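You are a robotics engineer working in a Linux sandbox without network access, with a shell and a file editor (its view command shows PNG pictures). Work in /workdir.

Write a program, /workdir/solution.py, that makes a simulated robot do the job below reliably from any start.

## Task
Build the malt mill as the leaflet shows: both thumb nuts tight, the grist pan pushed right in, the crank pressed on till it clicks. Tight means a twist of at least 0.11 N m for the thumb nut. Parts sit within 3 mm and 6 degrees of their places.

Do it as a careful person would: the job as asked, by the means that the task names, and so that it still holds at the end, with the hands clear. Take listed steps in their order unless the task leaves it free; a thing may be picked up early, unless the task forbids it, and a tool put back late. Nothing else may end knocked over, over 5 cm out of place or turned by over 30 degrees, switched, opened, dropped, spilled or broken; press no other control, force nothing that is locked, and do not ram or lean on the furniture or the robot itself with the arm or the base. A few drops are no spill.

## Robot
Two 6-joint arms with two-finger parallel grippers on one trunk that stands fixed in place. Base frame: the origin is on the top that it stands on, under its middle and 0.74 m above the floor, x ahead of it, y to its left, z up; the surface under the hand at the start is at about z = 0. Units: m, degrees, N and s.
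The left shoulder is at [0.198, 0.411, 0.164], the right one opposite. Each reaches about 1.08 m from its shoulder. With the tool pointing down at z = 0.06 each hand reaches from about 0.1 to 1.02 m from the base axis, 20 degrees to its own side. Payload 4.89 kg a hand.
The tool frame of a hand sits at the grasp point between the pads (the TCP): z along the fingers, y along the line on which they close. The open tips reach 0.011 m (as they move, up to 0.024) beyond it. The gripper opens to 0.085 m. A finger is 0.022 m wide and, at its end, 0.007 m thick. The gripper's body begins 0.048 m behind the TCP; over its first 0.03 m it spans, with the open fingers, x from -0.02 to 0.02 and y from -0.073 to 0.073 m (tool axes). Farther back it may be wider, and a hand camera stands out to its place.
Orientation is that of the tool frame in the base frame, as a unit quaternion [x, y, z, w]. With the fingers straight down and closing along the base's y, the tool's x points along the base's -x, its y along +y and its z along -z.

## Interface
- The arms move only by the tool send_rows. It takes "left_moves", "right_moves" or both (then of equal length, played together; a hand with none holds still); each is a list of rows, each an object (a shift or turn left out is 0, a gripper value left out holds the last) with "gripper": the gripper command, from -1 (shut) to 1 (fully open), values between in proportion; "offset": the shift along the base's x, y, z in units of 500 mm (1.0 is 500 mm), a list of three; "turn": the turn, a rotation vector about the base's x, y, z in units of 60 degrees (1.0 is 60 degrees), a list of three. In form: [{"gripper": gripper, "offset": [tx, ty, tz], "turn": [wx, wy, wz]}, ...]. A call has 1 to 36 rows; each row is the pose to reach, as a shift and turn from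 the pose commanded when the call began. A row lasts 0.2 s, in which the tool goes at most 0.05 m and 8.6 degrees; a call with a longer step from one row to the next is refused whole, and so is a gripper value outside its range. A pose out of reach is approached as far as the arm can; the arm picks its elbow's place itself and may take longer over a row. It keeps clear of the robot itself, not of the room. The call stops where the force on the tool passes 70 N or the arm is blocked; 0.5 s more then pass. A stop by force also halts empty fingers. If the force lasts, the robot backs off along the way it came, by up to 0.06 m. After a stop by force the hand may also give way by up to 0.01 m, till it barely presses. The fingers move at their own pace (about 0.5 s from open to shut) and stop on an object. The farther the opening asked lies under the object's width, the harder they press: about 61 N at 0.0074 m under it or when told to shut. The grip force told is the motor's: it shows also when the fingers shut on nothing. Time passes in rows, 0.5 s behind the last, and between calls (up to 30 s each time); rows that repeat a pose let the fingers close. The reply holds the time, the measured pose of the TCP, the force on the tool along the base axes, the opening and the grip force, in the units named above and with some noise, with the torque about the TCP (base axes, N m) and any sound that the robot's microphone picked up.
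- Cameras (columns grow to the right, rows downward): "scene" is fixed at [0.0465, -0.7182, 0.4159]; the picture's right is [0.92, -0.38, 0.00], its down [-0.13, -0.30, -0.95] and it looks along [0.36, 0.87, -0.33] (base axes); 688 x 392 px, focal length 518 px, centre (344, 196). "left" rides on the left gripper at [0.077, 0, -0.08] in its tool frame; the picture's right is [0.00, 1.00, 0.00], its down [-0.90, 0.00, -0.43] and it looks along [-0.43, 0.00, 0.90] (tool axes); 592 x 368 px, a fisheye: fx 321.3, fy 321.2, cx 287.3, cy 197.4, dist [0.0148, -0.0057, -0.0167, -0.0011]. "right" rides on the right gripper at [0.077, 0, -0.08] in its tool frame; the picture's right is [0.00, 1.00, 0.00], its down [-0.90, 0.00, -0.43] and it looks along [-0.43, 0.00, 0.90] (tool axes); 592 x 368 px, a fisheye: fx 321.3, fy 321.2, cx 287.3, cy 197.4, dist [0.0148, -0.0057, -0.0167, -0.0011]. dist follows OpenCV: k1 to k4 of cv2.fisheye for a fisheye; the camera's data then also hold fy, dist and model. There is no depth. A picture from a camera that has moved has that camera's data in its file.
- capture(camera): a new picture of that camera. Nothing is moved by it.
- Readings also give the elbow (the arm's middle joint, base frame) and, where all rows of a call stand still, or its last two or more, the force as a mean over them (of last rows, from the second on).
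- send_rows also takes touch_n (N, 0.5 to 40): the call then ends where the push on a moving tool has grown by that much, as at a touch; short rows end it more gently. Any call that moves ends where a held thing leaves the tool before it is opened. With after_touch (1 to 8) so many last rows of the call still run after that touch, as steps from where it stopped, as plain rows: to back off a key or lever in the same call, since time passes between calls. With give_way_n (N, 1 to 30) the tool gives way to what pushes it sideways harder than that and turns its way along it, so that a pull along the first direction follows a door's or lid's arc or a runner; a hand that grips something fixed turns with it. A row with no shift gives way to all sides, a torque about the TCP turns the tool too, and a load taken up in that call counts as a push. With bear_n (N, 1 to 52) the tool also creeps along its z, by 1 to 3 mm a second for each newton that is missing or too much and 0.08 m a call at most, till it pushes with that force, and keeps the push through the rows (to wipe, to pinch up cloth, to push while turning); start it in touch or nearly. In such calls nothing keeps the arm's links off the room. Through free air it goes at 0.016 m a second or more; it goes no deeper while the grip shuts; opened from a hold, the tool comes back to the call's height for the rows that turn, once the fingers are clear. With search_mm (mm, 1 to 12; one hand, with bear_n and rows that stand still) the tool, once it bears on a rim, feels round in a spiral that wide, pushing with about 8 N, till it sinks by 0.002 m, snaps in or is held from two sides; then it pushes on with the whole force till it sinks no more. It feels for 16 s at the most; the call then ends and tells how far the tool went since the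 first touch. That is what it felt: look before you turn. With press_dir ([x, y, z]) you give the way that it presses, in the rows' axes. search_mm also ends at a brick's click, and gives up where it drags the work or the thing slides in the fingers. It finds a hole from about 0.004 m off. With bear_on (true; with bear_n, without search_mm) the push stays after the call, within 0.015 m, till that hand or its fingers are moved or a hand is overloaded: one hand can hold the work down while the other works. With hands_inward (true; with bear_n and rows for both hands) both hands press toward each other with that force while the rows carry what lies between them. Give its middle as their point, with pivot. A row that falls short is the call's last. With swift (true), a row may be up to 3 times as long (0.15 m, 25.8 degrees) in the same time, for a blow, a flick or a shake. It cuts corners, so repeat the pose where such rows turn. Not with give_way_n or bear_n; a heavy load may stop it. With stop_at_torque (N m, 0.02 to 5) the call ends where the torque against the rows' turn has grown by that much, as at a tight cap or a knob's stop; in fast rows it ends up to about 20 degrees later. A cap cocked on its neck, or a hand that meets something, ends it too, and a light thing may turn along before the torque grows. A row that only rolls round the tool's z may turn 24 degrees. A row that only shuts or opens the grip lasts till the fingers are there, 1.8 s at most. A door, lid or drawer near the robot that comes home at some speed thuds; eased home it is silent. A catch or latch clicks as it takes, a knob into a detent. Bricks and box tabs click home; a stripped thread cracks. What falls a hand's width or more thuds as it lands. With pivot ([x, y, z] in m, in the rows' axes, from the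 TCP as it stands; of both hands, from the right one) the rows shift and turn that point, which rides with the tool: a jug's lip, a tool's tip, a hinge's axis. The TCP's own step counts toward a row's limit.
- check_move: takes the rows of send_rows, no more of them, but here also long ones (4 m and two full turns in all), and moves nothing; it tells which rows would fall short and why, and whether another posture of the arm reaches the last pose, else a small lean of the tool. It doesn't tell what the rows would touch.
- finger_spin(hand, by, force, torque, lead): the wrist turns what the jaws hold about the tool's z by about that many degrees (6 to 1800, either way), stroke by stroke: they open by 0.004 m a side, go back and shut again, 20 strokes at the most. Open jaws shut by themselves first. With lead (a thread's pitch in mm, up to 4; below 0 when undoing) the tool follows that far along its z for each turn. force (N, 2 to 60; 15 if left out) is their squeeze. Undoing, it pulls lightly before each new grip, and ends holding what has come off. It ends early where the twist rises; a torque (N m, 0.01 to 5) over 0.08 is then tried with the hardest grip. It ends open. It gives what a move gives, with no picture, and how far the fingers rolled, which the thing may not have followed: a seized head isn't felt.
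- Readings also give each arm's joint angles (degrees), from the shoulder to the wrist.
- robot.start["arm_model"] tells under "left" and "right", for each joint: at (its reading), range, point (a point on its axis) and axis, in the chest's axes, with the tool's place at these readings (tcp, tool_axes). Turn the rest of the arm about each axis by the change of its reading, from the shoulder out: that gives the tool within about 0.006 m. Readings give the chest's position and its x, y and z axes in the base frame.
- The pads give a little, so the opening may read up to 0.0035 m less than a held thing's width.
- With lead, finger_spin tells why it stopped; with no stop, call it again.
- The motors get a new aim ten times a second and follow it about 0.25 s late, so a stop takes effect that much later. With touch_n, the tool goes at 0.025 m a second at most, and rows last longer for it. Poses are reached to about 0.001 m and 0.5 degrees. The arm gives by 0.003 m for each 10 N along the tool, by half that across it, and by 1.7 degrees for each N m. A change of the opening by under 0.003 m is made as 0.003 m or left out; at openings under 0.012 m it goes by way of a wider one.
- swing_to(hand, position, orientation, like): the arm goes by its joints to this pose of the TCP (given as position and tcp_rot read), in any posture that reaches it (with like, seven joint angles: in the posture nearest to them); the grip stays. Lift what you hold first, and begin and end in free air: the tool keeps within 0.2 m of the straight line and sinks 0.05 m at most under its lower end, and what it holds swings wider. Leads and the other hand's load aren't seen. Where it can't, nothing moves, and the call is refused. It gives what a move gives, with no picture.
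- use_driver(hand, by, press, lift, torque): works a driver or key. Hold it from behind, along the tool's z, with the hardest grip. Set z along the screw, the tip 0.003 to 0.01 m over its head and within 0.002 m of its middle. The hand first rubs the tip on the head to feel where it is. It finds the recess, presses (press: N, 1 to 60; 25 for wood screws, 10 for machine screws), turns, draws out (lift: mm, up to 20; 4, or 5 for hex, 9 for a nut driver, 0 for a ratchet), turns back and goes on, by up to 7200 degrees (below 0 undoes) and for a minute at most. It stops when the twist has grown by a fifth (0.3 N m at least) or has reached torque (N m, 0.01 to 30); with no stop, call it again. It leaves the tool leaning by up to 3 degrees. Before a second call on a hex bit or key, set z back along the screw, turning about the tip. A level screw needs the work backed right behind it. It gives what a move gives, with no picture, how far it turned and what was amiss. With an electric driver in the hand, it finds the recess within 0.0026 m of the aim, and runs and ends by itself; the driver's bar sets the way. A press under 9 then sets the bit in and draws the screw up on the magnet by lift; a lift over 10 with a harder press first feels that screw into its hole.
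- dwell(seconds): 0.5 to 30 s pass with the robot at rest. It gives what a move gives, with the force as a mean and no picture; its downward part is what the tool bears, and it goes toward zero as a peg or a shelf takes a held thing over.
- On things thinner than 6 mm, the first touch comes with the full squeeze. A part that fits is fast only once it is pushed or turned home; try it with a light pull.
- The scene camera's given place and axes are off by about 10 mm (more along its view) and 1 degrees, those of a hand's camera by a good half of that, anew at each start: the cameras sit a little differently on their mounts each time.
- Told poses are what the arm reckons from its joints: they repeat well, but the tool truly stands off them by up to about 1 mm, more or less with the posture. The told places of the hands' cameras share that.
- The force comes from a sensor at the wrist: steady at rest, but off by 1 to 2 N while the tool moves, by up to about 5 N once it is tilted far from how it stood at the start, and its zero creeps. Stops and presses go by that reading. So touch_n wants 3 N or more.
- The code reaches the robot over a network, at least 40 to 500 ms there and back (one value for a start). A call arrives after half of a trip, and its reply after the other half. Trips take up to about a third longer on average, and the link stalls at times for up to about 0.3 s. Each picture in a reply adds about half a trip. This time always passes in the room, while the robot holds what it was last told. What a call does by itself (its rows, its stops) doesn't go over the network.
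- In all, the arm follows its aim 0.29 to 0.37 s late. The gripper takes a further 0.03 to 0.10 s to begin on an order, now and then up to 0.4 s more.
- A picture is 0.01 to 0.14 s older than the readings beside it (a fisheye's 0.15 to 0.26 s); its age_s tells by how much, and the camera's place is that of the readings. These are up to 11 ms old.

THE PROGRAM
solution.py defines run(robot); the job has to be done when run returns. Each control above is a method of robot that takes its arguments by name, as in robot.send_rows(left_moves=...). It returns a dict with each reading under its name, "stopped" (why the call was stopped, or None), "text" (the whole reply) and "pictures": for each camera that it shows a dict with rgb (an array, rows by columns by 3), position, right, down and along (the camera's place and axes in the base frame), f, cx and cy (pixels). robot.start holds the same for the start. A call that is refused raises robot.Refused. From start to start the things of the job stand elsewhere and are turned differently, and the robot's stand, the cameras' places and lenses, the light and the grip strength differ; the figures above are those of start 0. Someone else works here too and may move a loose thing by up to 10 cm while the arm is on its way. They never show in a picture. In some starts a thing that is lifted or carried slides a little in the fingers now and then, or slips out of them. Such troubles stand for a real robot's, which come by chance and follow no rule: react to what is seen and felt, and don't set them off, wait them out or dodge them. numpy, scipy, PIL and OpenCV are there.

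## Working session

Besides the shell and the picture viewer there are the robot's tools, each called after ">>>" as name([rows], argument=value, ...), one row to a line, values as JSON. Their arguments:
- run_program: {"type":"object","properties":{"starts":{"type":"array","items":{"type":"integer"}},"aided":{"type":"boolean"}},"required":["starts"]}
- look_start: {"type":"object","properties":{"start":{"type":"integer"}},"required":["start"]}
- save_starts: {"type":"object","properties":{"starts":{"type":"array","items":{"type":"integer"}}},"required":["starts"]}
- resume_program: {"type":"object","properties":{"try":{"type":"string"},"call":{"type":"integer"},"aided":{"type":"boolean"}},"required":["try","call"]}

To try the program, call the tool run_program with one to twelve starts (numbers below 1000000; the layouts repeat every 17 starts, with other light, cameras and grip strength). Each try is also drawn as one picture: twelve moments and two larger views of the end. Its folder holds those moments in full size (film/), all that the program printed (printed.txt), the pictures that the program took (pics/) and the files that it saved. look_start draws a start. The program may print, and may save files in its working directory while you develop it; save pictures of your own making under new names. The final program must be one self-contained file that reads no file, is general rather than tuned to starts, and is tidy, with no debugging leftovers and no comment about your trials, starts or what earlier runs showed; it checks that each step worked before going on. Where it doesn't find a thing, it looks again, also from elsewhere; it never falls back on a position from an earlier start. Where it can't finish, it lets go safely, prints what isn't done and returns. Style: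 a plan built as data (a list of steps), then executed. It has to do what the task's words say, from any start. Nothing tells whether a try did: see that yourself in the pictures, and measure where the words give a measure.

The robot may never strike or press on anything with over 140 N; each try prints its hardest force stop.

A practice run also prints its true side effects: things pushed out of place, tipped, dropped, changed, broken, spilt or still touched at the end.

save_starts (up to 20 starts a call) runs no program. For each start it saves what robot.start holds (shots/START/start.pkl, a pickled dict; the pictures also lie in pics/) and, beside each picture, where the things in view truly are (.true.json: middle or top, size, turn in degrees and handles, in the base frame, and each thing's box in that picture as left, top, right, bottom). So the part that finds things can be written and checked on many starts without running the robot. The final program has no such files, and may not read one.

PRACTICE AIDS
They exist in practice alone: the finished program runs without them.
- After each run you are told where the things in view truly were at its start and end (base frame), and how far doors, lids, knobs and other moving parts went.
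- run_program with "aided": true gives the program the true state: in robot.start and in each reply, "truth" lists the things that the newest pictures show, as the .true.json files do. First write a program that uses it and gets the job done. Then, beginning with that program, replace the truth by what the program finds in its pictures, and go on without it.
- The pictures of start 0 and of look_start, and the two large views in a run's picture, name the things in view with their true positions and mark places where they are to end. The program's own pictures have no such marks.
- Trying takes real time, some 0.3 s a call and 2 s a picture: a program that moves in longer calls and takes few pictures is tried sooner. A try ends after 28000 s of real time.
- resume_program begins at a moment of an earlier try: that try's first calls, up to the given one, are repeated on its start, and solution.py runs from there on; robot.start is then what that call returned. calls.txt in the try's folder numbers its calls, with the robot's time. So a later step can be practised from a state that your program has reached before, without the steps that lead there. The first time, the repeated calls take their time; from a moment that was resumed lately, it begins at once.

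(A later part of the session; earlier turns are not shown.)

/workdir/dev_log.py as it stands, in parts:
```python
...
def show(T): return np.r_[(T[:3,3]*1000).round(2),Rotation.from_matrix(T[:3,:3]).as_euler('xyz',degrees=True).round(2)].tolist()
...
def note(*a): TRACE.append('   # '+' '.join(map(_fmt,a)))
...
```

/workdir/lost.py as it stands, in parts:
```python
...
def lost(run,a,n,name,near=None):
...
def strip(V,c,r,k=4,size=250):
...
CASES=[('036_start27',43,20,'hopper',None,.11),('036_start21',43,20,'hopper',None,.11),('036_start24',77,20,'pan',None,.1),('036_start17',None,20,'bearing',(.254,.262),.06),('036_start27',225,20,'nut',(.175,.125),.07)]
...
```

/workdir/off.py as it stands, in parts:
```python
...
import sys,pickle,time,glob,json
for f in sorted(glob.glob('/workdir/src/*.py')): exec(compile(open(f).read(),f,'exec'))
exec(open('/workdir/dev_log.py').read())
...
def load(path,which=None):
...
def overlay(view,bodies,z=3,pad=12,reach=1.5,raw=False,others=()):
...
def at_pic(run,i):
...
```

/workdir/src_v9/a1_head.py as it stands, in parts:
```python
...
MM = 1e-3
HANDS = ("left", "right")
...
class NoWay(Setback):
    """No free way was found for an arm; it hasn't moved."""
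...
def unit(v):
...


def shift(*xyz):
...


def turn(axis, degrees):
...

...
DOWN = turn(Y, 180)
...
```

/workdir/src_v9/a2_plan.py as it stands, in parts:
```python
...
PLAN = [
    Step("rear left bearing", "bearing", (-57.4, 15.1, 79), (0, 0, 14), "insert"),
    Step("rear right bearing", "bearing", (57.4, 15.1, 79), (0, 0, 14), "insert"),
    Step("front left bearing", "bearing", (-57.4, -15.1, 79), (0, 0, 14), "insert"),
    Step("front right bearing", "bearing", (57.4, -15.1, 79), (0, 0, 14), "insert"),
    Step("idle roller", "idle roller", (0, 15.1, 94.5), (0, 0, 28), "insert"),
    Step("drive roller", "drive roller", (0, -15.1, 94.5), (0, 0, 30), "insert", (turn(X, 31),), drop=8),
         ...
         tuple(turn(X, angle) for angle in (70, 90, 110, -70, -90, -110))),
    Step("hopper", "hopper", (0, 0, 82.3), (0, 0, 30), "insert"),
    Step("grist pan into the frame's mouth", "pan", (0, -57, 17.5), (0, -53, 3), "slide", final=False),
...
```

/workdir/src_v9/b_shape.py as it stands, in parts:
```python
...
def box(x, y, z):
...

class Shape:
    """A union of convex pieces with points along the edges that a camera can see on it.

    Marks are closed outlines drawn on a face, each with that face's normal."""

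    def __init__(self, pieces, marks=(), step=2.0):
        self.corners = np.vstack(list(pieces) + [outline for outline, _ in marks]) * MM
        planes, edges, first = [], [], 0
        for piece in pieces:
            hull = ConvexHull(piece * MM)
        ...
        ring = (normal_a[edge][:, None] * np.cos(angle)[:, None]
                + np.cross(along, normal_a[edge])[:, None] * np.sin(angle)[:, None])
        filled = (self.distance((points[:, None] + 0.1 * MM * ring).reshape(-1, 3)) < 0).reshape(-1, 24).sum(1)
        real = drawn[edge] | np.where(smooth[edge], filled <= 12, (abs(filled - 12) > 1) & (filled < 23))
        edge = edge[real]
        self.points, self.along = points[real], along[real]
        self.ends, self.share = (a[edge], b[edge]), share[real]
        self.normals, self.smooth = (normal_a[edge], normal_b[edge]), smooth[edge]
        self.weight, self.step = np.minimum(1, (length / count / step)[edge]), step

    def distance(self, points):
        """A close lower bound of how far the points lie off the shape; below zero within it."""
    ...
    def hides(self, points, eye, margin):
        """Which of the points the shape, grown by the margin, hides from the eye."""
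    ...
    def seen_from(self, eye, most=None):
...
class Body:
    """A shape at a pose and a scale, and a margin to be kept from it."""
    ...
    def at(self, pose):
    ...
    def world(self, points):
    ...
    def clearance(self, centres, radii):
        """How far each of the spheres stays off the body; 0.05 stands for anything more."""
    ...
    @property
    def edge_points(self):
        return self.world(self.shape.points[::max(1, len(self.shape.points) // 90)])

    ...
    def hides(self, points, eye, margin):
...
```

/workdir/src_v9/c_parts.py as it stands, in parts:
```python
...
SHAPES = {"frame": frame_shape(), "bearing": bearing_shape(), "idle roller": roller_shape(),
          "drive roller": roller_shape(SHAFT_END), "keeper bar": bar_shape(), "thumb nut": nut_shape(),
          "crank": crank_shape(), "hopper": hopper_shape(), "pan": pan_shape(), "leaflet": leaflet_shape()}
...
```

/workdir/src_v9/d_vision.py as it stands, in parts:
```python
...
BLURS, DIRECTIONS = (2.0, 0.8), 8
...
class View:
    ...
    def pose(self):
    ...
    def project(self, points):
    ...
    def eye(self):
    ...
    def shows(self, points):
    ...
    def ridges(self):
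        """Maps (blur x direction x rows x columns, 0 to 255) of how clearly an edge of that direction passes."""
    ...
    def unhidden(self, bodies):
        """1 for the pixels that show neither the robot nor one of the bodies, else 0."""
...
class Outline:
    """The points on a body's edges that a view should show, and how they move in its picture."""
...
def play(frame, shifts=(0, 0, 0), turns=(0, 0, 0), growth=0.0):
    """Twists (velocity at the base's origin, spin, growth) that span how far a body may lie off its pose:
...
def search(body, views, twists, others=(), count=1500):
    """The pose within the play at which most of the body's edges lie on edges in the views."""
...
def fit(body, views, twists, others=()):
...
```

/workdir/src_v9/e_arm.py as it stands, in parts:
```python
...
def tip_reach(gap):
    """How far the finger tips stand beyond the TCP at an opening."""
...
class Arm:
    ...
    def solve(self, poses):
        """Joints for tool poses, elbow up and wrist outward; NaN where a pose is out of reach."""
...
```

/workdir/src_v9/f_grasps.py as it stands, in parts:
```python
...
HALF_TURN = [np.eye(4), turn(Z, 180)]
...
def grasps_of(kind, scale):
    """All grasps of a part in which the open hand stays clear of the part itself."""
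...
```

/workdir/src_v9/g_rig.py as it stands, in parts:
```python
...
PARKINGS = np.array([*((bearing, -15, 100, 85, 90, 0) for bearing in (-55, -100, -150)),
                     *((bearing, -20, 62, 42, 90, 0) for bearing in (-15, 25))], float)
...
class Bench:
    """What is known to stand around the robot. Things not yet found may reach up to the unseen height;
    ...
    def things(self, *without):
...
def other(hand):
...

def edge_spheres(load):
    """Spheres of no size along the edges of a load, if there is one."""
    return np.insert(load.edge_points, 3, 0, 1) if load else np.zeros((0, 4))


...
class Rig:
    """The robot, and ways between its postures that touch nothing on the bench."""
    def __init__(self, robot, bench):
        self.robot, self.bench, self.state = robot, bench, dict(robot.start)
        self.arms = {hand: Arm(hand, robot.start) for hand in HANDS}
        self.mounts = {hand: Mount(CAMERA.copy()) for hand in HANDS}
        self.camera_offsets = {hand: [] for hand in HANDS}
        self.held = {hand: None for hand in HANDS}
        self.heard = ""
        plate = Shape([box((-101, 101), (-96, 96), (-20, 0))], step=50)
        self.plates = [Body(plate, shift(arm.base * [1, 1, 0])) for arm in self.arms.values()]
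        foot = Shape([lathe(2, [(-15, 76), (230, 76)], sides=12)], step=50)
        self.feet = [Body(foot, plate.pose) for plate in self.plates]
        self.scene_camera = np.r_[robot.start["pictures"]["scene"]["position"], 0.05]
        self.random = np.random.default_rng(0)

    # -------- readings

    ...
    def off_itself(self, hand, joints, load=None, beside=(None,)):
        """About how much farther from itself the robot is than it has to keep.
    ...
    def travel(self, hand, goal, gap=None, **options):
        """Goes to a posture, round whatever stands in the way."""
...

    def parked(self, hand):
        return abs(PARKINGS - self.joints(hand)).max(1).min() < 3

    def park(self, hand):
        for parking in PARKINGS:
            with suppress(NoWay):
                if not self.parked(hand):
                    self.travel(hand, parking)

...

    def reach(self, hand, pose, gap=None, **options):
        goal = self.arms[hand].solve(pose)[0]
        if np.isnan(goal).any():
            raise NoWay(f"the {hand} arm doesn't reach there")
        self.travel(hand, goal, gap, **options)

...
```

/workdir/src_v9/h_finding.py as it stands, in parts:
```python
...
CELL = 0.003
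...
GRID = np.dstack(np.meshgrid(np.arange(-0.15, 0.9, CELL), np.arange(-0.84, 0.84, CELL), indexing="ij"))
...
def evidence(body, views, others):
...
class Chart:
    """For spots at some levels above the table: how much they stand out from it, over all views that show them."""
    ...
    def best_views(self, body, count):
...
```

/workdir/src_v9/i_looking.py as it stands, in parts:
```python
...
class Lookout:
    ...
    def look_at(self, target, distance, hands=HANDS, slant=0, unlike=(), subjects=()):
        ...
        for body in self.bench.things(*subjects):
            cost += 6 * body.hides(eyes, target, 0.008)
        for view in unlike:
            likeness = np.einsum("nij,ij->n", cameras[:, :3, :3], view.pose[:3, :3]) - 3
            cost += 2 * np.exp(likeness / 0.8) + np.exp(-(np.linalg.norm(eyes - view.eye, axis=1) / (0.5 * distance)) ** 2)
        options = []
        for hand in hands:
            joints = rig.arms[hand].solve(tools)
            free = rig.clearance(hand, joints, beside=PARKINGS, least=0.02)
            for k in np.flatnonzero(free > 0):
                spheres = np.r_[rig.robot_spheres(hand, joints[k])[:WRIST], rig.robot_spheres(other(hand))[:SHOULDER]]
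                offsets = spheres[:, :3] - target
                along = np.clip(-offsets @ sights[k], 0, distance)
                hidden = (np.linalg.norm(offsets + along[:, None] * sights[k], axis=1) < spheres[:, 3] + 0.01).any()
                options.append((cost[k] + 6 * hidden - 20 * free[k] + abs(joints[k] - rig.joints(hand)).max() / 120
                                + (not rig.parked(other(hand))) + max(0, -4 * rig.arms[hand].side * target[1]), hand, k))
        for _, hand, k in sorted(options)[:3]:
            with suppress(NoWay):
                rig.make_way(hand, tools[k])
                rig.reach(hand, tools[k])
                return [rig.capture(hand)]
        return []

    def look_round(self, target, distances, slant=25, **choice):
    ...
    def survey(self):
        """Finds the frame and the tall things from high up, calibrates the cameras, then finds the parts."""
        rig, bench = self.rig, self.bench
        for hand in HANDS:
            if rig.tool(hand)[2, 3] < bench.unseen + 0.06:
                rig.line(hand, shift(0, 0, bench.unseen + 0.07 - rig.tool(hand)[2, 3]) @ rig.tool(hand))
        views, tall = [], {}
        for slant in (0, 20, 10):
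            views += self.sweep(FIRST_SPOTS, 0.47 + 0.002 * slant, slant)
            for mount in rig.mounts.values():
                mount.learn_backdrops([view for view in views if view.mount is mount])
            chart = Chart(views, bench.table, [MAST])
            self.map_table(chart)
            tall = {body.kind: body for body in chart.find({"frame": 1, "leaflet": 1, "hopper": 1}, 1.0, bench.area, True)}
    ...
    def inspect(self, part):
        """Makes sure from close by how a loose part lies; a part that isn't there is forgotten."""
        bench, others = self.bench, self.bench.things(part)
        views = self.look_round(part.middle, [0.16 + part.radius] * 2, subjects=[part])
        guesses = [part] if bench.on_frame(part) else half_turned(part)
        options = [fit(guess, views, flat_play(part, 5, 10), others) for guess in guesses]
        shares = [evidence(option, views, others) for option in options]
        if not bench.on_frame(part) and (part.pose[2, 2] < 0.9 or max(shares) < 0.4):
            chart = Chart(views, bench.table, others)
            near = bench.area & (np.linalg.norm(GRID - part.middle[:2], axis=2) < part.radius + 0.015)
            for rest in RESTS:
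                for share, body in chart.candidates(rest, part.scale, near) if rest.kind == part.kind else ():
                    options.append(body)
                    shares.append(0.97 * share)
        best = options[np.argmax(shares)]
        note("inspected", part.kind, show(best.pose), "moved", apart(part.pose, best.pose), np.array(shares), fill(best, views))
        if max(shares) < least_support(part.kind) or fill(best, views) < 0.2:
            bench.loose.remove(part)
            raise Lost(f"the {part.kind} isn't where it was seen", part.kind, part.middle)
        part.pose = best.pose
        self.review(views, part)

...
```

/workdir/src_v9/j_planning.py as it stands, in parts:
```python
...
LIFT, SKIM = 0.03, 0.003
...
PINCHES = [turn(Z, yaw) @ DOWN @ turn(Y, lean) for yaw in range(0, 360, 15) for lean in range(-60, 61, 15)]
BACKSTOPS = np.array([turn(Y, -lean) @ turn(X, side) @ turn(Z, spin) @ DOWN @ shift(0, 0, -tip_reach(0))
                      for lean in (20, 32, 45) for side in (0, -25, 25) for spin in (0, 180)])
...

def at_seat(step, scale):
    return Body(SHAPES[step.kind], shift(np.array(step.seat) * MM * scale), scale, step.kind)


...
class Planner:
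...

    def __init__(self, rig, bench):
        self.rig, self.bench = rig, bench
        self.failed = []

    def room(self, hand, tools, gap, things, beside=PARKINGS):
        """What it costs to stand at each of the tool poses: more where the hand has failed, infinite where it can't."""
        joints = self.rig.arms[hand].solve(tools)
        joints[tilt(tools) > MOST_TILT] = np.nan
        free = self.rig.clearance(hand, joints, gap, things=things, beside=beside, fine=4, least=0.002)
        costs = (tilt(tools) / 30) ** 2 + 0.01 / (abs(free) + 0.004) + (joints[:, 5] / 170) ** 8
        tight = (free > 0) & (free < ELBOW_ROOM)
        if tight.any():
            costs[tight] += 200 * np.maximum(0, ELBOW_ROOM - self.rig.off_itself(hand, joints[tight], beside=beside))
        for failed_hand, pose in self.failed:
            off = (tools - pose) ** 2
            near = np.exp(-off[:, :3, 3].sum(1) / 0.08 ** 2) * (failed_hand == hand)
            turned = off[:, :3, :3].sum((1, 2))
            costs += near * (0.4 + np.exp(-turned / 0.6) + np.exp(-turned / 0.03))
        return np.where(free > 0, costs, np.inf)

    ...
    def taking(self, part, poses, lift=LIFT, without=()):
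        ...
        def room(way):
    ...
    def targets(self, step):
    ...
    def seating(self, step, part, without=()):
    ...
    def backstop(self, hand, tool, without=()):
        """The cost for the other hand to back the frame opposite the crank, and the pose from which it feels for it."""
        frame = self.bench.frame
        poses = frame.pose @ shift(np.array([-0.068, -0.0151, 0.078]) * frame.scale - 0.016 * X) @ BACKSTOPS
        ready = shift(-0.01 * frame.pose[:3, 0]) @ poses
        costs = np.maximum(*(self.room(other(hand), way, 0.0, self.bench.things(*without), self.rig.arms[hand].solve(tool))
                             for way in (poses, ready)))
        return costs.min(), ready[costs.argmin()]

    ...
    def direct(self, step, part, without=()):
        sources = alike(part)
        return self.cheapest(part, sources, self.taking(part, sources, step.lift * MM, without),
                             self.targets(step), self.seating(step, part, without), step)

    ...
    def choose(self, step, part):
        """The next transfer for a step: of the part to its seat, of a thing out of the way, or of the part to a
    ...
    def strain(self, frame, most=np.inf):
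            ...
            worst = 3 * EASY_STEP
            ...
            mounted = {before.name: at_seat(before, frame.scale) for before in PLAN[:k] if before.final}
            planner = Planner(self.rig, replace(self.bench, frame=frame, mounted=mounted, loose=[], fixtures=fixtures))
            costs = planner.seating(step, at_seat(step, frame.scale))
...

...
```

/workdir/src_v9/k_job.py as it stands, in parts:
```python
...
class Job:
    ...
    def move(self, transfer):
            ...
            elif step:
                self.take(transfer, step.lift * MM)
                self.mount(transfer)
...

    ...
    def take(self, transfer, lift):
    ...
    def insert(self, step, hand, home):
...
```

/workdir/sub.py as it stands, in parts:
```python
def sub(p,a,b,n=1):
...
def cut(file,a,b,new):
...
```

```bash
cd /workdir && cat > nuts.py <<'E'
import re,glob,sys
for f in sorted(sum([glob.glob(f'/workdir/runs/{a}*/trace.txt') for a in sys.argv[1:]],[])):
    L=open(f).read().split('\n');out=[]
    for i,l in enumerate(L):
        if 'finger_spin' in l and not any('finger_spin' in x for x in L[i-30:i]):
            off=[x for x in L[i-8:i] if '# off' in x]
            z=float(off[-1].split(',')[-1][:-1]) if off else 0
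            j=i;r=0
            while 'finger_spin' in L[j]: r+=float(re.search(r"rolled': ([\d.]+)",L[j])[1]);j+=1
            fr=next(x for x in L[j:] if '# frame' in x);tw=next(x for x in L[j:] if '# twists' in x)
            out.append(f"z{z:.2f} t{r/360:.2f} d{r/360-z:+.2f} last{r%90:.0f} n{tw.count(',')+1} yaw{fr.split(',')[5].split(']')[0]}")
    print(f.split('/')[-2][:3],f.split('/')[-2][9:],' | '.join(out))
E
python3 nuts.py 033 035 037
```

```text
033 10 z5.87 t5.45 d-0.42 last72 n6 yaw0.03 | z5.66 t5.47 d-0.19 last81 n6 yaw-0.28
033 14 z5.03 t5.85 d+0.82 last36 n5 yaw-0.61 | z5.81 t5.83 d+0.02 last28 n5 yaw0.08
033 2 z4.41 t4.87 d+0.46 last43 n3 yaw-0.36 | z5.13 t4.89 d-0.24 last49 n2 yaw-4.65
033 6 z6.75 t6.42 d-0.33 last61 n6 yaw-0.18 | z5.74 t6.48 d+0.74 last84 n5 yaw-0.14
033 8 z5.29 t5.34 d+0.05 last31 n5 yaw-1.01 | z5.14 t5.22 d+0.08 last78 n6 yaw-0.5
033 9 z6.53 t6.72 d+0.19 last80 n5 yaw-0.11 | z7.22 t6.68 d-0.54 last66 n6 yaw-0.25
035 11 z7.04 t6.57 d-0.47 last26 n9 yaw0.09 | z6.39 t6.60 d+0.21 last36 n10 yaw0.01
035 12 z5.61 t5.11 d-0.50 last41 n11 yaw-0.14 | z5.22 t5.08 d-0.14 last30 n8 yaw-0.05
035 13 z5.10 t4.77 d-0.33 last8 n11 yaw0.14 | z4.84 t4.72 d-0.12 last80 n7 yaw-0.15
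035 15 z5.21 t4.87 d-0.34 last43 n5 yaw-0.22 | z5.11 t4.86 d-0.25 last39 n4 yaw-0.11
035 16 z6.63 t6.11 d-0.52 last39 n4 yaw0.01 | z6.49 t6.10 d-0.39 last36 n10 yaw-0.07
035 5 z5.09 t4.66 d-0.43 last57 n5 yaw-0.27 | z4.74 t4.62 d-0.12 last42 n5 yaw-1.82
037 37 z6.16 t5.69 d-0.47 last69 n7 yaw0.21 | z6.47 t5.72 d-0.75 last81 n7 yaw-0.36
037 38 z7.05 t6.11 d-0.94 last39 n11 yaw0.17 | z7.39 t6.17 d-1.22 last62 n7 yaw0.06
037 39 z3.95 t4.59 d+0.64 last33 n8 yaw-0.22
037 40 z7.10 t6.37 d-0.73 last43 n4 yaw-1.08 | z6.17 t6.42 d+0.25 last62 n5 yaw-2.29
037 41 z4.44 t4.64 d+0.20 last51 n4 yaw-0.04 | z4.57 t4.67 d+0.10 last63 n5 yaw-0.12
037 42 z5.89 t5.35 d-0.54 last37 n1 yaw-4.32 | z5.66 t5.34 d-0.32 last31 n6 yaw-1.2
037 43 z7.89 t6.73 d-1.16 last84 n5 yaw0.22 | z7.04 t6.79 d-0.25 last16 n6 yaw-0.09
037 44 z5.76 t5.52 d-0.24 last8 n2 yaw-3.74 | z6.05 t5.47 d-0.58 last81 n5 yaw-0.17
```

```bash
cd /workdir && cat > /tmp/a.py <<'E'
import re,glob,sys,collections
C=collections.Counter()
for f in sorted(glob.glob('/workdir/runs/03[3-7]*/trace.txt')+glob.glob('/workdir/runs/02*/trace.txt')):
    step=''
    for l in open(f):
        if '# ==' in l: step=l[8:].split(' cp')[0]
        if '# frame' in l:
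            v=eval(l[l.index('['):l.index(']')+1])
            if max(map(abs,v[:2]))>2 or abs(v[5])>1.5: print(f.split('/')[-2],step,v[:2],v[5],l.split()[-1])
        if 'SETBACK' in l and '036' not in f and '/02' not in f: C[f.split('/')[-2],l[12:].strip()]+=1
D=collections.defaultdict(list)
for (r,k),n in C.items(): D[k].append(r[1:3]+'_'+r[9:]+(f'x{n}' if n>1 else ''))
for k,v in D.items(): print(k,v)
E
python3 /tmp/a.py
```

```text
020_start5 front left bearing [-0.2, 7.22] -0.13 0.489
020_start5 front left bearing [-0.84, 7.01] 0.75 0.511
020_start5 front left bearing [1.19, 4.3] -0.56 0.511
020_start7 rear right bearing [2.05, 0.18] -0.71 0.511
020_start7 crank [-3.43, -0.04] 0.38 0.43
020_start9 rear left bearing [-2.08, -0.28] 0.72 0.537
020_start9 front right bearing [-2.29, 1.3] 0.99 0.47
020_start9 right thumb nut [1.93, 2.06] 0.34 0.432
022_start14 right thumb nut [3.49, 4.44] -4.65 0.138
022_start14 right thumb nut [10.62, -6.15] 6.79 0.153
022_start14 right thumb nut [7.45, 14.82] 6.38 0.097
022_start2 left thumb nut [-11.61, 3.4] -6.58 0.173
033_start14 crank [-2.94, -0.46] 0.13 0.541
033_start2 right thumb nut [0.11, 3.94] -4.65 0.458
033_start2 crank [-5.37, -0.15] 0.46 0.459
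033_start6 crank [-5.08, 0.1] 0.98 0.414
033_start8 crank [-3.48, -0.86] 0.47 0.431
033_start9 crank [-3.27, -0.52] 0.05 0.452
035_start12 front left bearing [-2.63, -13.43] 7.51 0.231
035_start12 crank [-6.5, -1.08] 0.11 0.471
035_start5 right thumb nut [-0.9, 1.48] -1.82 0.419
037_start40 front right bearing [0.47, 2.36] 1.41 0.431
037_start40 front right bearing [1.21, 3.35] 1.18 0.427
037_start40 left thumb nut [0.57, -4.18] -1.08 0.464
037_start40 right thumb nut [0.67, 0.71] -2.29 0.424
037_start40 crank [-4.18, 0.72] 0.81 0.445
037_start41 rear left bearing [-8.85, 9.78] -7.37 0.181
037_start42 left thumb nut [-0.2, -3.16] -4.32 0.506
037_start42 crank [-4.9, -0.28] 0.59 0.462
037_start44 left thumb nut [0.36, -3.3] -3.74 0.526
the keeper bar seems to have been moved ['33_10', '35_13x2', '35_16']
the fingers didn't close on the thumb nut as they should ['33_10', '37_40']
the thumb nut seems to have been moved ['33_10', '37_39', '37_43']
the thumb nut isn't where it was seen ['33_10', '37_39x25', '37_40', '37_43']
the hopper seems to have been moved ['33_14', '35_11', '35_13', '35_15', '35_16', '37_44']
no free way for the right arm ['33_14x48']
a part slipped out of the fingers ['33_2x2', '33_8', '35_5', '37_38', '37_40', '37_44x4']
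no free way for the left arm ['33_6']
the bearing seems to have been moved ['33_9']
the bearing isn't where it was seen ['33_9']
the right arm fell short ['33_9', '35_15', '37_43']
the frame seems to have been moved ['35_12', '37_41x2']
the pan seems to have been moved ['35_13', '35_15']
the pan doesn't lie as it did ['35_13']
the fingers didn't close on the pan as they should ['35_13']
the pan isn't where it was seen ['35_13x2']
the fingers didn't close on the keeper bar as they should ['35_15']
the keeper bar isn't where it was seen ['35_15x2', '35_16']
no hopper is in sight ['35_5x23']
no grasp fits the crank ['37_41x23']
```

```bash
cd /workdir && cat sub.py; cat > /tmp/a.py <<'E'
import sys;sys.path.insert(0,'/workdir')
from off import *
job=at_pic('037_start41',('check',19));rig,bench,pl=job.rig,job.bench,job.planner
step=PLAN[10];part=[p for p in bench.loose if p.kind=='crank'][0]
bs=pl.backstop;pl.backstop=lambda *a:(0,None)
c=pl.seating(step,part);print(np.isfinite(c).sum())
G=grasps_of('crank',part.scale)
h,g,t=np.unravel_index(c.argmin(),c.shape);tool=pl.targets(step)[t]@G[g].tool
frame=bench.frame
for y in (-15.1,-35):
  for lean in (0,8,20,32):
    row=[]
    for side in (0,-25,25,-45,45):
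        B=np.array([turn(Y, -lean) @ turn(X, side) @ turn(Z, spin) @ DOWN @ shift(0, 0, -tip_reach(0)) for spin in (0,180,90,270)])
        poses = frame.pose @ shift(np.array([-0.068, y*MM, 0.078]) * frame.scale - 0.016 * X) @ B
        ready = shift(-0.01 * frame.pose[:3, 0]) @ poses
        costs = np.maximum(*(pl.room(other(HANDS[h]), way, 0.0, bench.things(part), rig.arms[HANDS[h]].solve(tool)) for way in (poses, ready)))
        row.append(costs.round(1).tolist())
    print(y,lean,row)
E
python3 /tmp/a.py
```

```text
def sub(p,a,b,n=1):
    p='/workdir/src/'+p if '/' not in p else p
    s=open(p).read();assert s.count(a)>=1,(p,a);assert n!=1 or s.count(a)==1,('many',p,a);open(p,'w').write(s.replace(a,b))
def cut(file,a,b,new):
    s=open('/workdir/src/'+file).read();i=s.index(a);j=s.index(b,i);open('/workdir/src/'+file,'w').write(s[:i]+new+s[j:])
60
-15.1 0 [[inf, inf, inf, inf], [inf, inf, inf, inf], [inf, inf, inf, inf], [inf, inf, inf, inf], [2.8, 2.9, inf, 2.8]]
-15.1 8 [[inf, inf, inf, inf], [inf, inf, inf, inf], [inf, inf, inf, inf], [inf, inf, inf, inf], [2.9, 2.9, inf, 2.9]]
-15.1 20 [[inf, inf, inf, inf], [inf, inf, inf, inf], [inf, inf, inf, inf], [inf, inf, inf, inf], [inf, inf, inf, inf]]
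-15.1 32 [[inf, inf, inf, inf], [inf, inf, inf, inf], [inf, inf, inf, inf], [inf, inf, inf, inf], [inf, inf, inf, inf]]
-35 0 [[inf, inf, inf, inf], [inf, inf, inf, inf], [1.2, 3.4, 1.8, 1.1], [inf, inf, inf, inf], [2.7, 2.7, inf, 2.6]]
-35 8 [[inf, inf, 4.1, inf], [inf, inf, inf, inf], [2.1, 2.2, inf, 5.4], [inf, inf, inf, inf], [2.8, 2.8, inf, 2.6]]
-35 20 [[inf, inf, inf, inf], [inf, inf, inf, inf], [inf, inf, inf, inf], [inf, inf, inf, inf], [5.1, 5.0, inf, 3.9]]
-35 32 [[inf, inf, inf, inf], [inf, inf, inf, inf], [inf, inf, inf, inf], [inf, inf, inf, inf], [inf, inf, 4.0, inf]]
```

```bash
cd /workdir && cat > e_.py <<'E'
from sub import sub,cut
# lifts
sub('a2_plan.py','(0, 0, 14), "insert"),','(0, 0, 14), "insert", lift=55),',4)
sub('a2_plan.py','(0, 0, 28), "insert"),','(0, 0, 28), "insert", lift=40),')
sub('a2_plan.py','(0, 0, 82.3), (0, 0, 30), "insert"),','(0, 0, 82.3), (0, 0, 30), "insert", lift=45),')
sub('k_job.py','self.take(transfer, step.lift * MM)','self.take(transfer, min(LIFT, step.lift * MM))')
sub('j_planning.py','self.taking(part, sources, step.lift * MM, without)','self.taking(part, sources, min(LIFT, step.lift * MM), without)')
# skin
sub('b_shape.py','''class Shape:
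''','''def spread(points, count, chosen):
    """The chosen points and so many more of the others, each as far from all before it as can be."""
    gaps, chosen = cdist(points, chosen).min(1), list(chosen)
    for _ in range(count):
        chosen.append(points[gaps.argmax()])
        gaps = np.minimum(gaps, np.linalg.norm(points - chosen[-1], axis=1))
    return np.array(chosen)


class Shape:
''')
sub('b_shape.py','''        self.weight, self.step = np.minimum(1, (length / count / step)[edge]), step
''','''        self.weight = np.minimum(1, (length / count / step)[edge])

    @cached_property
    def feelers(self):
        """Points spread over the shape's edges, and then over all of it."""
        pairs = np.random.default_rng(0).choice(self.points, (2, 4000)).mean(0)
        return spread(pairs[self.distance(pairs) < 0.1 * MM], 40, spread(self.points, 79, self.points[:1]))
''')
sub('b_shape.py','''    def edge_points(self):
        return self.world(self.shape.points[::max(1, len(self.shape.points) // 90)])''','''    def feelers(self):
        return self.world(self.shape.feelers)''')
import re,glob
for f in glob.glob('src/*.py'):
    s=open(f).read();open(f,'w').write(s.replace('edge_points','feelers').replace('edge_spheres','load_spheres'))
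sub('g_rig.py','Spheres of no size along the edges of a load, if there is one.','Spheres of no size all over a load, if there is one.')
sub('g_rig.py','load_spheres(load)[::3]','load_spheres(load)[:32]')
# parkings
sub('g_rig.py','''        self.random = np.random.default_rng(0)

    # -------- readings''','''        self.parkings = {hand: PARKINGS[self.off_itself(hand, PARKINGS, beside=PARKINGS) > 0.01] for hand in HANDS}
        self.random = np.random.default_rng(0)

    # -------- readings''')
cut('g_rig.py','    def park(self, hand):','    def reach(self','''    def park(self, hand, parkings=None):
        """Takes an arm to the first of some parkings that it gets to; tells whether it stands in one."""
        parkings = self.parkings[hand] if parkings is None else parkings
        for parking in parkings:
            with suppress(NoWay):
                if not self.parked(hand, parkings):
                    self.travel(hand, parking)
                return True
        return False

    def make_way(self, hand, poses):
        """Parks the other arm where it leaves this hand room for all the tool poses."""
        joints, parkings = self.arms[hand].solve(poses), self.parkings[other(hand)]
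        room = np.array([self.clearance(hand, joints, things=[], beside=[parking]).min() for parking in parkings])
        for enough in (room.max() - 0.004, min(0.004, room.max())):
            aside = partial(self.park, other(hand), parkings[room >= enough])
            if aside() or self.park(hand) and aside():
                return
        raise NoWay(f"the {other(hand)} arm can't make way")

''')
sub('g_rig.py','''    def parked(self, hand):
        return abs(PARKINGS - self.joints(hand)).max(1).min() < 3''','''    def parked(self, hand, parkings=PARKINGS):
        return abs(parkings - self.joints(hand)).max(1).min() < 3''')
sub('i_looking.py','beside=PARKINGS, least=0.02','beside=rig.parkings[other(hand)], least=0.02')
sub('i_looking.py','''        for _, hand, k in sorted(options)[:3]:
''','''        best = [[option for option in sorted(options) if option[1] == hand][:3] for hand in hands]
        for _, hand, k in sorted(sum(best, [])):
''')
sub('i_looking.py','''        guesses = [part] if bench''','''        views = views or self.look_round(part.middle, (0.3, 0.36), subjects=[part])
        if not views:
            return
        guesses = [part] if bench''')
sub('j_planning.py','''things, beside=PARKINGS):
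        """What it costs to stand at each of the tool poses: more where the hand has failed, infinite where it can't."""
''','''things, beside=None):
        """What it costs to stand at each of the tool poses: more where the hand has failed, infinite where it can't."""
        beside = self.rig.parkings[other(hand)] if beside is None else beside
''')
# backstops
cut('j_planning.py','BACKSTOPS = ','\n\ndef at_seat','''FINGERTIP = DOWN @ shift(0, 0, -tip_reach(0))
BACKSTOPS = [np.array([shift(0, y, 0) @ turn(Y, -lean) @ turn(X, side) @ spin @ FINGERTIP
                       for y, lean, side, spin in itertools.product(*choices, HALF_TURN)])
             for choices in [((0,), (20, 32, 45), (0, -25, 25)), ((0, -0.018), (6, 14), (0, -25, 25, -45, 45))]]
POKES = np.array([turn(X, lean) @ turn(Y, side) @ turn(Z, spin) @ FINGERTIP
                  for lean in (15, 30, 45) for side in LEANS for spin in range(0, 360, 45)])
''')
sub('j_planning.py','''    def __init__(self, rig, bench):
        self.rig, self.bench = rig, bench
''','''    def __init__(self, rig, bench, backstops=tuple(BACKSTOPS)):
        self.rig, self.bench, self.backstops = rig, bench, backstops
''')
cut('j_planning.py','''        poses = frame.pose @ shift(np.array([-0.068''','''        return costs.min(), ready''','''        for backstops in self.backstops:
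            poses = frame.pose @ shift(np.array([-0.068, -0.0151, 0.078]) * frame.scale - 0.016 * X) @ backstops
            ready = shift(-0.01 * frame.pose[:3, 0]) @ poses
            costs = np.maximum(*(self.room(other(hand), way, 0.0, self.bench.things(*without), self.rig.arms[hand].solve(tool))
                                 for way in (poses, ready)))
            if np.isfinite(costs).any():
                break
''')
sub('j_planning.py','loose=[], fixtures=fixtures))','loose=[], fixtures=fixtures), BACKSTOPS[:1])')
sub('k_job.py','''        for hand in HANDS:
            self.rig.park(hand)
        return all(map(self.rig.parked, HANDS))''','''        return all([self.rig.park(hand) for hand in HANDS])''')
E
grep -n "\.step\b" src/[b-i]*.py; python3 e_.py && cat > /tmp/a.py <<'E'
import sys;sys.path.insert(0,'/workdir')
from off import *
job=at_pic('037_start41',('check',19));rig,bench,pl=job.rig,job.bench,job.planner
step=PLAN[10];part=[p for p in bench.loose if p.kind=='crank'][0]
t=time.time();tr=pl.choose(step,part);print(tr.hand,tr.cost,tr.step and tr.step.name,time.time()-t)
for k,s in SHAPES.items():
    F=s.feelers;d=cdist(F,F)+np.eye(len(F));print(k,len(F),(d.min(1)[:80].mean()*1e3).round(1),(d.min(1)[80:].mean()*1e3).round(1),(cdist(s.points,F).min(1).max()*1e3).round(1))
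import os
for r in sorted(glob.glob('/workdir/shots/*/start.pkl'))[:40]:
    class R: start=pickle.load(open(r,'rb'))
    rig=Rig(R,Bench());print(r.split('/')[-2],[sorted(set(PARKINGS[:,0])-set(rig.parkings[h][:,0])) for h in HANDS],end='; ')
E
python3 /tmp/a.py | sed 's/np.float64//g'
```

```text
src/b_shape.py:78:        self.weight, self.step = np.minimum(1, (length / count / step)[edge]), step
right 4.498245410381799 crank 2.705263137817383
frame 120 22.8 21.1 19.9
bearing 120 3.9 4.5 3.1
idle roller 120 9.1 8.7 8.4
drive roller 120 9.1 8.6 8.4
keeper bar 120 4.8 5.4 4.0
thumb nut 120 3.5 3.8 3.1
crank 120 7.1 6.6 7.2
hopper 120 16.5 17.2 14.1
pan 120 11.1 14.3 8.4
leaflet 120 16.5 44.7 12.1
0 [[], []]; 1 [[], []]; 10 [[], []]; 11 [[], []]; 12 [[], []]; 13 [[], []]; 14 [[], []]; 15 [[], []]; 16 [[], []]; 17 [[], []]; 18 [[], []]; 19 [[], []]; 2 [[], []]; 20 [[], []]; 21 [[(-100.0)], []]; 22 [[], []]; 23 [[], []]; 24 [[], []]; 25 [[], []]; 26 [[], []]; 27 [[], []]; 28 [[], []]; 29 [[], []]; 3 [[], []]; 30 [[], []]; 31 [[], []]; 32 [[], []]; 33 [[], []]; 34 [[], []]; 35 [[], []]; 36 [[], []]; 4 [[], []]; 5 [[], []]; 6 [[], []]; 7 [[], []]; 8 [[], []]; 9 [[], []]; 
```

```bash
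cd /workdir && cat > slips.py <<'E'
import re,glob,sys,numpy as np
for f in sorted(sum([glob.glob(f'/workdir/runs/{a}*/trace.txt') for a in sys.argv[1:]],[])):
    L=open(f).read().split('\n');step=''
    for i,l in enumerate(L):
        if '# ==' in l: step=l[8:].split(' cp')[0]
        if '# transfer' in l: tr=l.split()[2:4];
        if '# held' in l: j=i
        if l=='SLIP':
            P=lambda s:(float(re.search(r' t([\d.]+)',s)[1]),np.array(eval(re.search(r'} (\[.*?\])',s)[1])))
            t0,p0=P(next(x for x in L[j::-1] if 'moves' in x));t1,p1=P(L[i+1]);m=re.search(r'row (\d+)',L[i+1])
            print(f.split('/')[-2],step[:18],tr,f'{t1-t0:.0f}s dist{np.linalg.norm((p1-p0)[:2]):.0f} up{p1[2]-p0[2]:.0f}','calls',sum('moves' in x for x in L[j:i]),re.search(r"moves': \d+",L[i+1])[0][8:],re.search(r' g[\d.]+',next(x for x in L[i::-1] if 'moves' in x))[0])
E
python3 slips.py 01 02 030 031 032 033 034 035 037; grep -h -A1 '^SLIP' runs/037_start44/trace.txt | cut -c1-400 | head -3
```

```text
014_start3 right keeper bar ['keeper', 'bar'] 4s dist24 up81 calls 1 31  g39.7
014_start3 right keeper bar ['keeper', 'bar'] 9s dist133 up138 calls 1 27  g39.1
014_start3 crank ['crank', 'right'] 4s dist82 up94 calls 1 11  g39.3
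014_start3 hopper ['hopper', 'right'] 6s dist160 up196 calls 1 36  g35.2
020_start5 rear right bearing ['bearing', 'right'] 2s dist1 up26 calls 0 5  g81.9
022_start14 right thumb nut ['thumb', 'nut'] 6s dist91 up33 calls 2 13  g41.5
022_start14 right thumb nut ['thumb', 'nut'] 26s dist353 up14 calls 7 24  g41.4
022_start2 left thumb nut ['thumb', 'nut'] 4s dist28 up120 calls 1 22  g65.4
022_start4 right keeper bar ['keeper', 'bar'] 6s dist56 up126 calls 1 20  g74.9
022_start5 front left bearing ['bearing', 'right'] 8s dist71 up320 calls 1 32  g81.5
022_start5 front left bearing ['bearing', 'right'] 12s dist151 up116 calls 2 4  g81.6
027_start5 front left bearing ['bearing', 'right'] -673s dist432 up-193 calls 0 12  g72.0
027_start5 front left bearing ['bearing', 'left'] -568s dist440 up-193 calls 0 13  g71.8
027_start5 front left bearing ['bearing', 'left'] 14s dist94 up55 calls 2 7  g81.8
033_start2 rear left bearing ['bearing', 'right'] 4s dist2 up94 calls 1 24  g64.7
033_start2 front left bearing ['bearing', 'right'] 2s dist0 up30 calls 0 5  g64.7
033_start8 grist pan into the ['pan', 'left'] 2s dist0 up29 calls 0 5  g51.7
035_start5 hopper ['hopper', 'left'] 5s dist37 up122 calls 1 29  g76.9
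037_start38 grist pan into the ['pan', 'right'] 8s dist110 up232 calls 1 36  g45.0
037_start40 grist pan into the ['pan', 'right'] 12s dist278 up190 calls 1 36  g58.8
037_start44 left keeper bar ['keeper', 'bar'] 9s dist362 up152 calls 1 28  g82.5
037_start44 crank ['crank', 'right'] 7s dist176 up153 calls 1 26  g80.4
037_start44 hopper ['hopper', 'left'] 6s dist39 up123 calls 1 30  g77.7
037_start44 hopper ['hopper', 'left'] 7s dist146 up149 calls 1 29  g78.0
SLIP
275 t767.0  {'left_moves': 28} [169.2, 139.7, 186.0] F[1.6, -0.7, 0.2] gap0.0 g65.4 STOP stopped in row 25 (left hand): the held thing left the tool; the commanded pose is now the measured one
--
```

```bash
cd /workdir && cat > src/h_strays.py <<'E'


# ---------------------------------------------------------------- finding a part that lies in no usual way

SPIRAL = np.arange(260) + 0.5
UPRIGHTS = Rotation.from_euler("zy", np.c_[SPIRAL * np.pi * (3 - 5 ** 0.5), np.arccos(1 - 2 * SPIRAL / len(SPIRAL))]).as_matrix()
ATTITUDES = np.vstack([turn(Z, yaw)[:3, :3] @ UPRIGHTS for yaw in range(0, 360, 12)])
REACH, LEEWAY = 11, 6  # in tenths of the part's radius: how far its edges lie from its middle, and that from the spot tried


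@cache
def sketches(shape):
    """For a look from above on the shape in each of the uprights: the numbers of some edge points that show."""
    shown = [shape.seen_from(shape.middle + 0.28 * upright[2], 300) for upright in UPRIGHTS]
    return np.array([index[np.linspace(0, len(index) - 1, 60).astype(int)] for index in shown])


class Hunt:
    """A search for a part in any pose, on or against other things, by the edges that nothing known accounts for."""

    def __init__(self, chart, kind, scale):
        self.chart, self.part = chart, Body(SHAPES[kind], np.eye(4), scale, kind)
        self.tenth = self.part.radius / 10
        self.unexplained = {view: self.unexplained_in(view) for view in chart.views}

    def unexplained_in(self, view):
        known, drawn = self.chart.known, np.zeros(view.image.shape[:2], np.uint8)
        for body in known:
            outline = Outline(body, view, [other for other in known if other is not body])
            half = 0.7 * body.shape.step * MM * body.shape.along[outline.index] @ body.pose[:3, :3].T
            strokes = view.project(np.stack([outline.points - half, outline.points + half], 1))
            cv2.polylines(drawn, list(strokes.round().astype(np.int32)), False, 1, 3)
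        screens = [body for body in known if body.kind in ("leaflet", "mast")]
        return (1 - drawn) * view.unhidden(screens) * cv2.dilate(view.oddness, np.ones((5, 5)))

    def spots(self, area, count):
        """The places with most of such edges around them, of those at which the part would rest on something."""
        chart, radius = self.chart, self.part.radius
        stride = round(4 * self.tenth / CELL)
        ground = GRID[::stride, ::stride][area[::stride, ::stride]]
        spots = np.vstack([np.insert(ground, 2, chart.table + z, 1) for z in np.arange(0.4 * radius, 0.13 + radius, stride * CELL)])
        gaps = np.min([body.clearance(spots, np.full(len(spots), 0.8 * radius)) for body in chart.known], 0)
        spots = spots[(gaps > -0.7 * radius) & ((gaps < 0) | (spots[:, 2] < chart.table + 0.9 * radius))]
        edges, seen = np.zeros((2, len(spots)))
        for view, unexplained in self.unexplained.items():
            sums = cv2.integral(view.ridges[1].max(0) * unexplained)
            shown = view.shows(spots)
            for body in chart.known:
                shown[shown] = ~body.hides(spots[shown], view.eye, 0)
            size = 0.7 * radius * view.focal[0] / np.linalg.norm(spots[shown] - view.eye, axis=1)
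            (u0, v0), (u1, v1) = (np.clip(view.project(spots[shown]).T + side * size, 0, np.c_[sums.shape[::-1]].T - 1).astype(int)
                                  for side in (-1, 1))
            edges[shown] += np.sqrt(abs(sums[v1, u1] - sums[v0, u1] - sums[v1, u0] + sums[v0, u0]) / size)
            seen[shown] += 1
        scores = edges / (seen + 1)
        for _ in range(count):
            spot = spots[scores.argmax()]
            note("spot", (spot * 1e3).round(), scores.max())
            scores[np.linalg.norm(spots - spot, axis=1) < 0.85 * radius] = 0
            yield spot

    def votes(self, view, spot, moves):
        """How well the view bears out the part in each attitude, with its middle at each of the moves from the spot."""
        shape, middle = self.part.shape, view.project(spot)
        cell = self.tenth * view.focal[0] / np.linalg.norm(spot - view.eye)
        index = sketches(shape)[(unit(view.eye - spot) @ ATTITUDES @ UPRIGHTS[:, 2].T).argmax(1)]
        points = spot + (shape.points[index] - shape.middle) * self.part.scale @ ATTITUDES.transpose(0, 2, 1)
        pixels = view.project(points)
        along = view.project(points + 1e-4 * shape.along[index] @ ATTITUDES.transpose(0, 2, 1)) - pixels
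        direction = (np.arctan2(-along[..., 0], along[..., 1]) * DIRECTIONS / np.pi).round().astype(int) % DIRECTIONS
        u, v = np.moveaxis(((pixels - middle) / cell).round().clip(-REACH, REACH).astype(int) + REACH, -1, 0)
        to_picture = np.c_[cell * np.eye(2), middle - (REACH + LEEWAY) * cell]
        maps = np.array([cv2.warpAffine(cv2.GaussianBlur(cv2.dilate(ridges * self.unexplained[view], np.ones((int(cell) | 1,) * 2)), (0, 0), cell / 2),
                                        to_picture, (2 * (REACH + LEEWAY) + 1,) * 2, flags=cv2.WARP_INVERSE_MAP) for ridges in view.ridges[1]])
        du, dv = ((view.project(spot + moves) - middle) / cell).round().clip(-LEEWAY, LEEWAY).astype(int).T + LEEWAY
        windows = np.lib.stride_tricks.sliding_window_view(maps - 0.7 * maps.mean(0), (2 * LEEWAY + 1,) * 2, (1, 2)).copy()
        return sum(windows[point] for point in zip(direction.T, v.T, u.T))[:, dv, du]

    def sound(self, body):
        """Whether the body sinks neither into the table nor into anything known."""
        points = body.feelers
        return min(points[:, 2].min() - self.chart.table, *(other.clearance(points, np.zeros(len(points))).min()
                                                            for other in self.chart.known))

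    def near(self, spot):
        """The poses around a spot in which the part is likeliest to lie, each with its evidence."""
        part, known = self.part, self.chart.known
        views = self.chart.best_views(part.at(shift(spot - part.middle)), 5)
        moves = box(*[range(-5, 6)] * 3)
        moves = moves[np.linalg.norm(moves, axis=1) < LEEWAY] * self.tenth
        votes = sum(self.votes(view, spot, moves) for view in views)
        best, bodies = votes.max(1), []
        for _ in range(40):
            k = best.argmax()
            best[(ATTITUDES * ATTITUDES[k]).sum((1, 2)) > 2.87] = -np.inf
            pose = shift(spot + moves[votes[k].argmax()])
            pose[:3, :3] = ATTITUDES[k]
            bodies.append(part.at(pose @ shift(-part.middle)))
        for slack, count in ((1.3, 12), (0.6, 3), (0.3, 1)):
            bodies = [fit(body, views, slack * play(shift(body.middle), [self.tenth / MM] * 3, [7] * 3), known)
                      for body in [body for body in bodies if self.sound(body) > -0.002 - slack * self.tenth][:count]]
            bodies.sort(key=lambda body: -evidence(body, views, known))
        return [(evidence(body, views, known), body) for body in bodies]
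E
python3 - <<'E'
import sys;sys.path.insert(0,'/workdir')
from sub import sub
sub('b_shape.py','self.weight = np.minimum(1, (length / count / step)[edge])','self.weight, self.step = np.minimum(1, (length / count / step)[edge]), step')
E
cat > hunt.py <<'E'
import sys;sys.path.insert(0,'/workdir')
from lost import *
rows=[]
for c in map(int,sys.argv[1]):
    run,a,n,name,near,r=CASES[c]
    if a is None: a=int([l for l in open(f'/workdir/runs/{run}/trace.txt') if 'DROPPED '+name in l][0].split()[-1])
    rig,V,t=lost(run,a,n,name,near);b=rig.bench;kind={'nut':'thumb nut'}.get(name,name)
    print(run,a,len(V),t['centre'],t['tilt'],[p.kind for p in b.loose].count(kind))
    t0=time.time();ch=Chart(V,b.table,b.things());H=Hunt(ch,kind,b.frame.scale);S=list(H.spots(b.area,int(sys.argv[2])));print('t',round(time.time()-t0));R=[]
    for s in S:
        t0=time.time();F=H.near(s);R+=F
        print('  ',((s-t['centre'])*1e3).round(),[(round(e,2),((f.middle-t['centre'])*1e3).round().tolist(),round(np.degrees(np.arccos(f.pose[2,2]))),round(H.sound(f)*1e3,1)) for e,f in F],round(time.time()-t0))
    e,f=max(R,key=lambda x:x[0]);vs=ch.best_views(f,3)
    ims=[overlay(v,[f],250,others=b.things()) for v in vs]+[cv2.resize(np.dstack([(vs[0].ridges[1].max(0)*H.unexplained[vs[0]]).astype(np.uint8)]*3),(400,250))]
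    rows.append(np.hstack([np.pad(i,((0,252-i.shape[0]),(0,max(0,252-i.shape[1])),(0,0))) for i in ims]));del V,ch,H
wr('/workdir/v/a.png',np.vstack(rows))
E
python3 hunt.py 0123 3 2>&1 | sed 's/np.float64//g'
```

```text
036_start27 43 20 [0.248, 0.254, 0.055] 75 0
t 3
   [-8. -2. 17.] [((0.51), [-2.0, -0.0, 0.0], 75, (0.2))] 2
   [-281. -353.  134.] [((0.54), [-297.0, -401.0, 168.0], 90, (42.8))] 1
   [ -8. -80.  95.] [((0.09), [21.0, -31.0, 91.0], 105, (37.0))] 2
036_start21 43 20 [0.347, 0.003, 0.126] 57 0
t 3
   [10. 15. 19.] [((0.31), [12.0, 3.0, -9.0], 32, (2.5))] 3
   [49. 93. 58.] [((0.06), [38.0, 73.0, 74.0], 102, (39.0))] 2
   [  88. -219.  -98.] [((0.06), [105.0, -201.0, -49.0], 60, (-0.3))] 2
036_start24 77 20 [0.259, 0.063, 0.022] 12 0
t 3
   [-19.  -3.  31.] [((0.49), [0.0, -0.0, 1.0], 168, (0.2))] 3
   [41. -3.  1.] [((0.45), [-0.0, -0.0, -0.0], 12, (0.4))] 3
   [11. -3. 91.] [((0.12), [1.0, -24.0, 53.0], 91, (2.2))] 2
036_start17 149 20 [0.254, 0.262, 0.106] 0 3
t 4
   [109.  50. -71.] [((0.2), [102.0, 45.0, -64.0], 108, (2.3))] 2
   [ 91.  59. -71.] [((0.2), [86.0, 60.0, -68.0], 87, (1.5))] 2
   [ 217. -292.  -89.] [] 1
Traceback (most recent call last):
  File "/workdir/hunt.py", line 16, in <module>
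    wr('/workdir/v/a.png',np.vstack(rows))
                          ~~~~~~~~~^^^^^^
ValueError: all the input array dimensions except for the concatenation axis must match exactly, but along dimension 1, the array at index 0 has size 904 and the array at index 1 has size 1156
```

```bash
cd /workdir && sed -i "s|^wr('/workdir/v/a.png',np.vstack(rows))|wr('/workdir/v/a.png',np.vstack([np.pad(r,((0,0),(0,1156-r.shape[1]),(0,0))) for r in rows]))|" hunt.py && python3 hunt.py 13 10 2>&1 | sed 's/np.float64//g'
```

```text
036_start21 43 20 [0.347, 0.003, 0.126] 57 0
t 3
   [10. 15. 19.] [((0.31), [12.0, 3.0, -9.0], 32, (2.5))] 3
   [49. 93. 58.] [((0.06), [38.0, 73.0, 74.0], 102, (39.0))] 3
   [  88. -219.  -98.] [((0.06), [105.0, -201.0, -49.0], 60, (-0.3))] 2
   [ 10.  15. -98.] [((0.1), [23.0, 26.0, -53.0], 23, (-3.3))] 2
   [-68.  54.  19.] [((0.13), [-31.0, 14.0, -16.0], 80, (-0.6))] 3
   [ 88.  15. -20.] [((0.1), [64.0, -17.0, -27.0], 51, (0.0))] 3
   [ 10.  93. -20.] [((0.07), [11.0, 48.0, -6.0], 90, (-4.3))] 2
   [-380. -219.  -59.] [((0.18), [-400.0, -243.0, -7.0], 98, (50.0))] 1
   [-29. 678. -59.] [((0.26), [17.0, 669.0, -53.0], 56, (9.8))] 1
   [ 10. 405. -59.] [((0.08), [52.0, 440.0, -63.0], 102, (-0.8))] 2
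036_start17 149 20 [0.254, 0.262, 0.106] 0 3
t 3
   [109.  50. -71.] [((0.2), [102.0, 45.0, -64.0], 108, (2.3))] 2
   [ 91.  59. -71.] [((0.2), [86.0, 60.0, -68.0], 87, (1.5))] 2
   [ 217. -292.  -89.] [] 1
   [163. 131. -89.] [((0.19), [165.0, 137.0, -87.0], 89, (-1.2))] 1
   [ 1.  5. -8.] [((0.39), [-1.0, -0.0, -0.0], 0, (0.3))] 2
   [ 217. -310.  -80.] [((0.2), [216.0, -303.0, -75.0], 91, (7.9))] 1
   [127.  41. -71.] [((0.15), [121.0, 37.0, -71.0], 80, (-2.3))] 1
   [ 172. -292.  -89.] [((0.2), [168.0, -302.0, -83.0], 90, (0.6))] 1
   [ -53. -283.  -98.] [] 1
   [118.  32. -89.] [] 1
```

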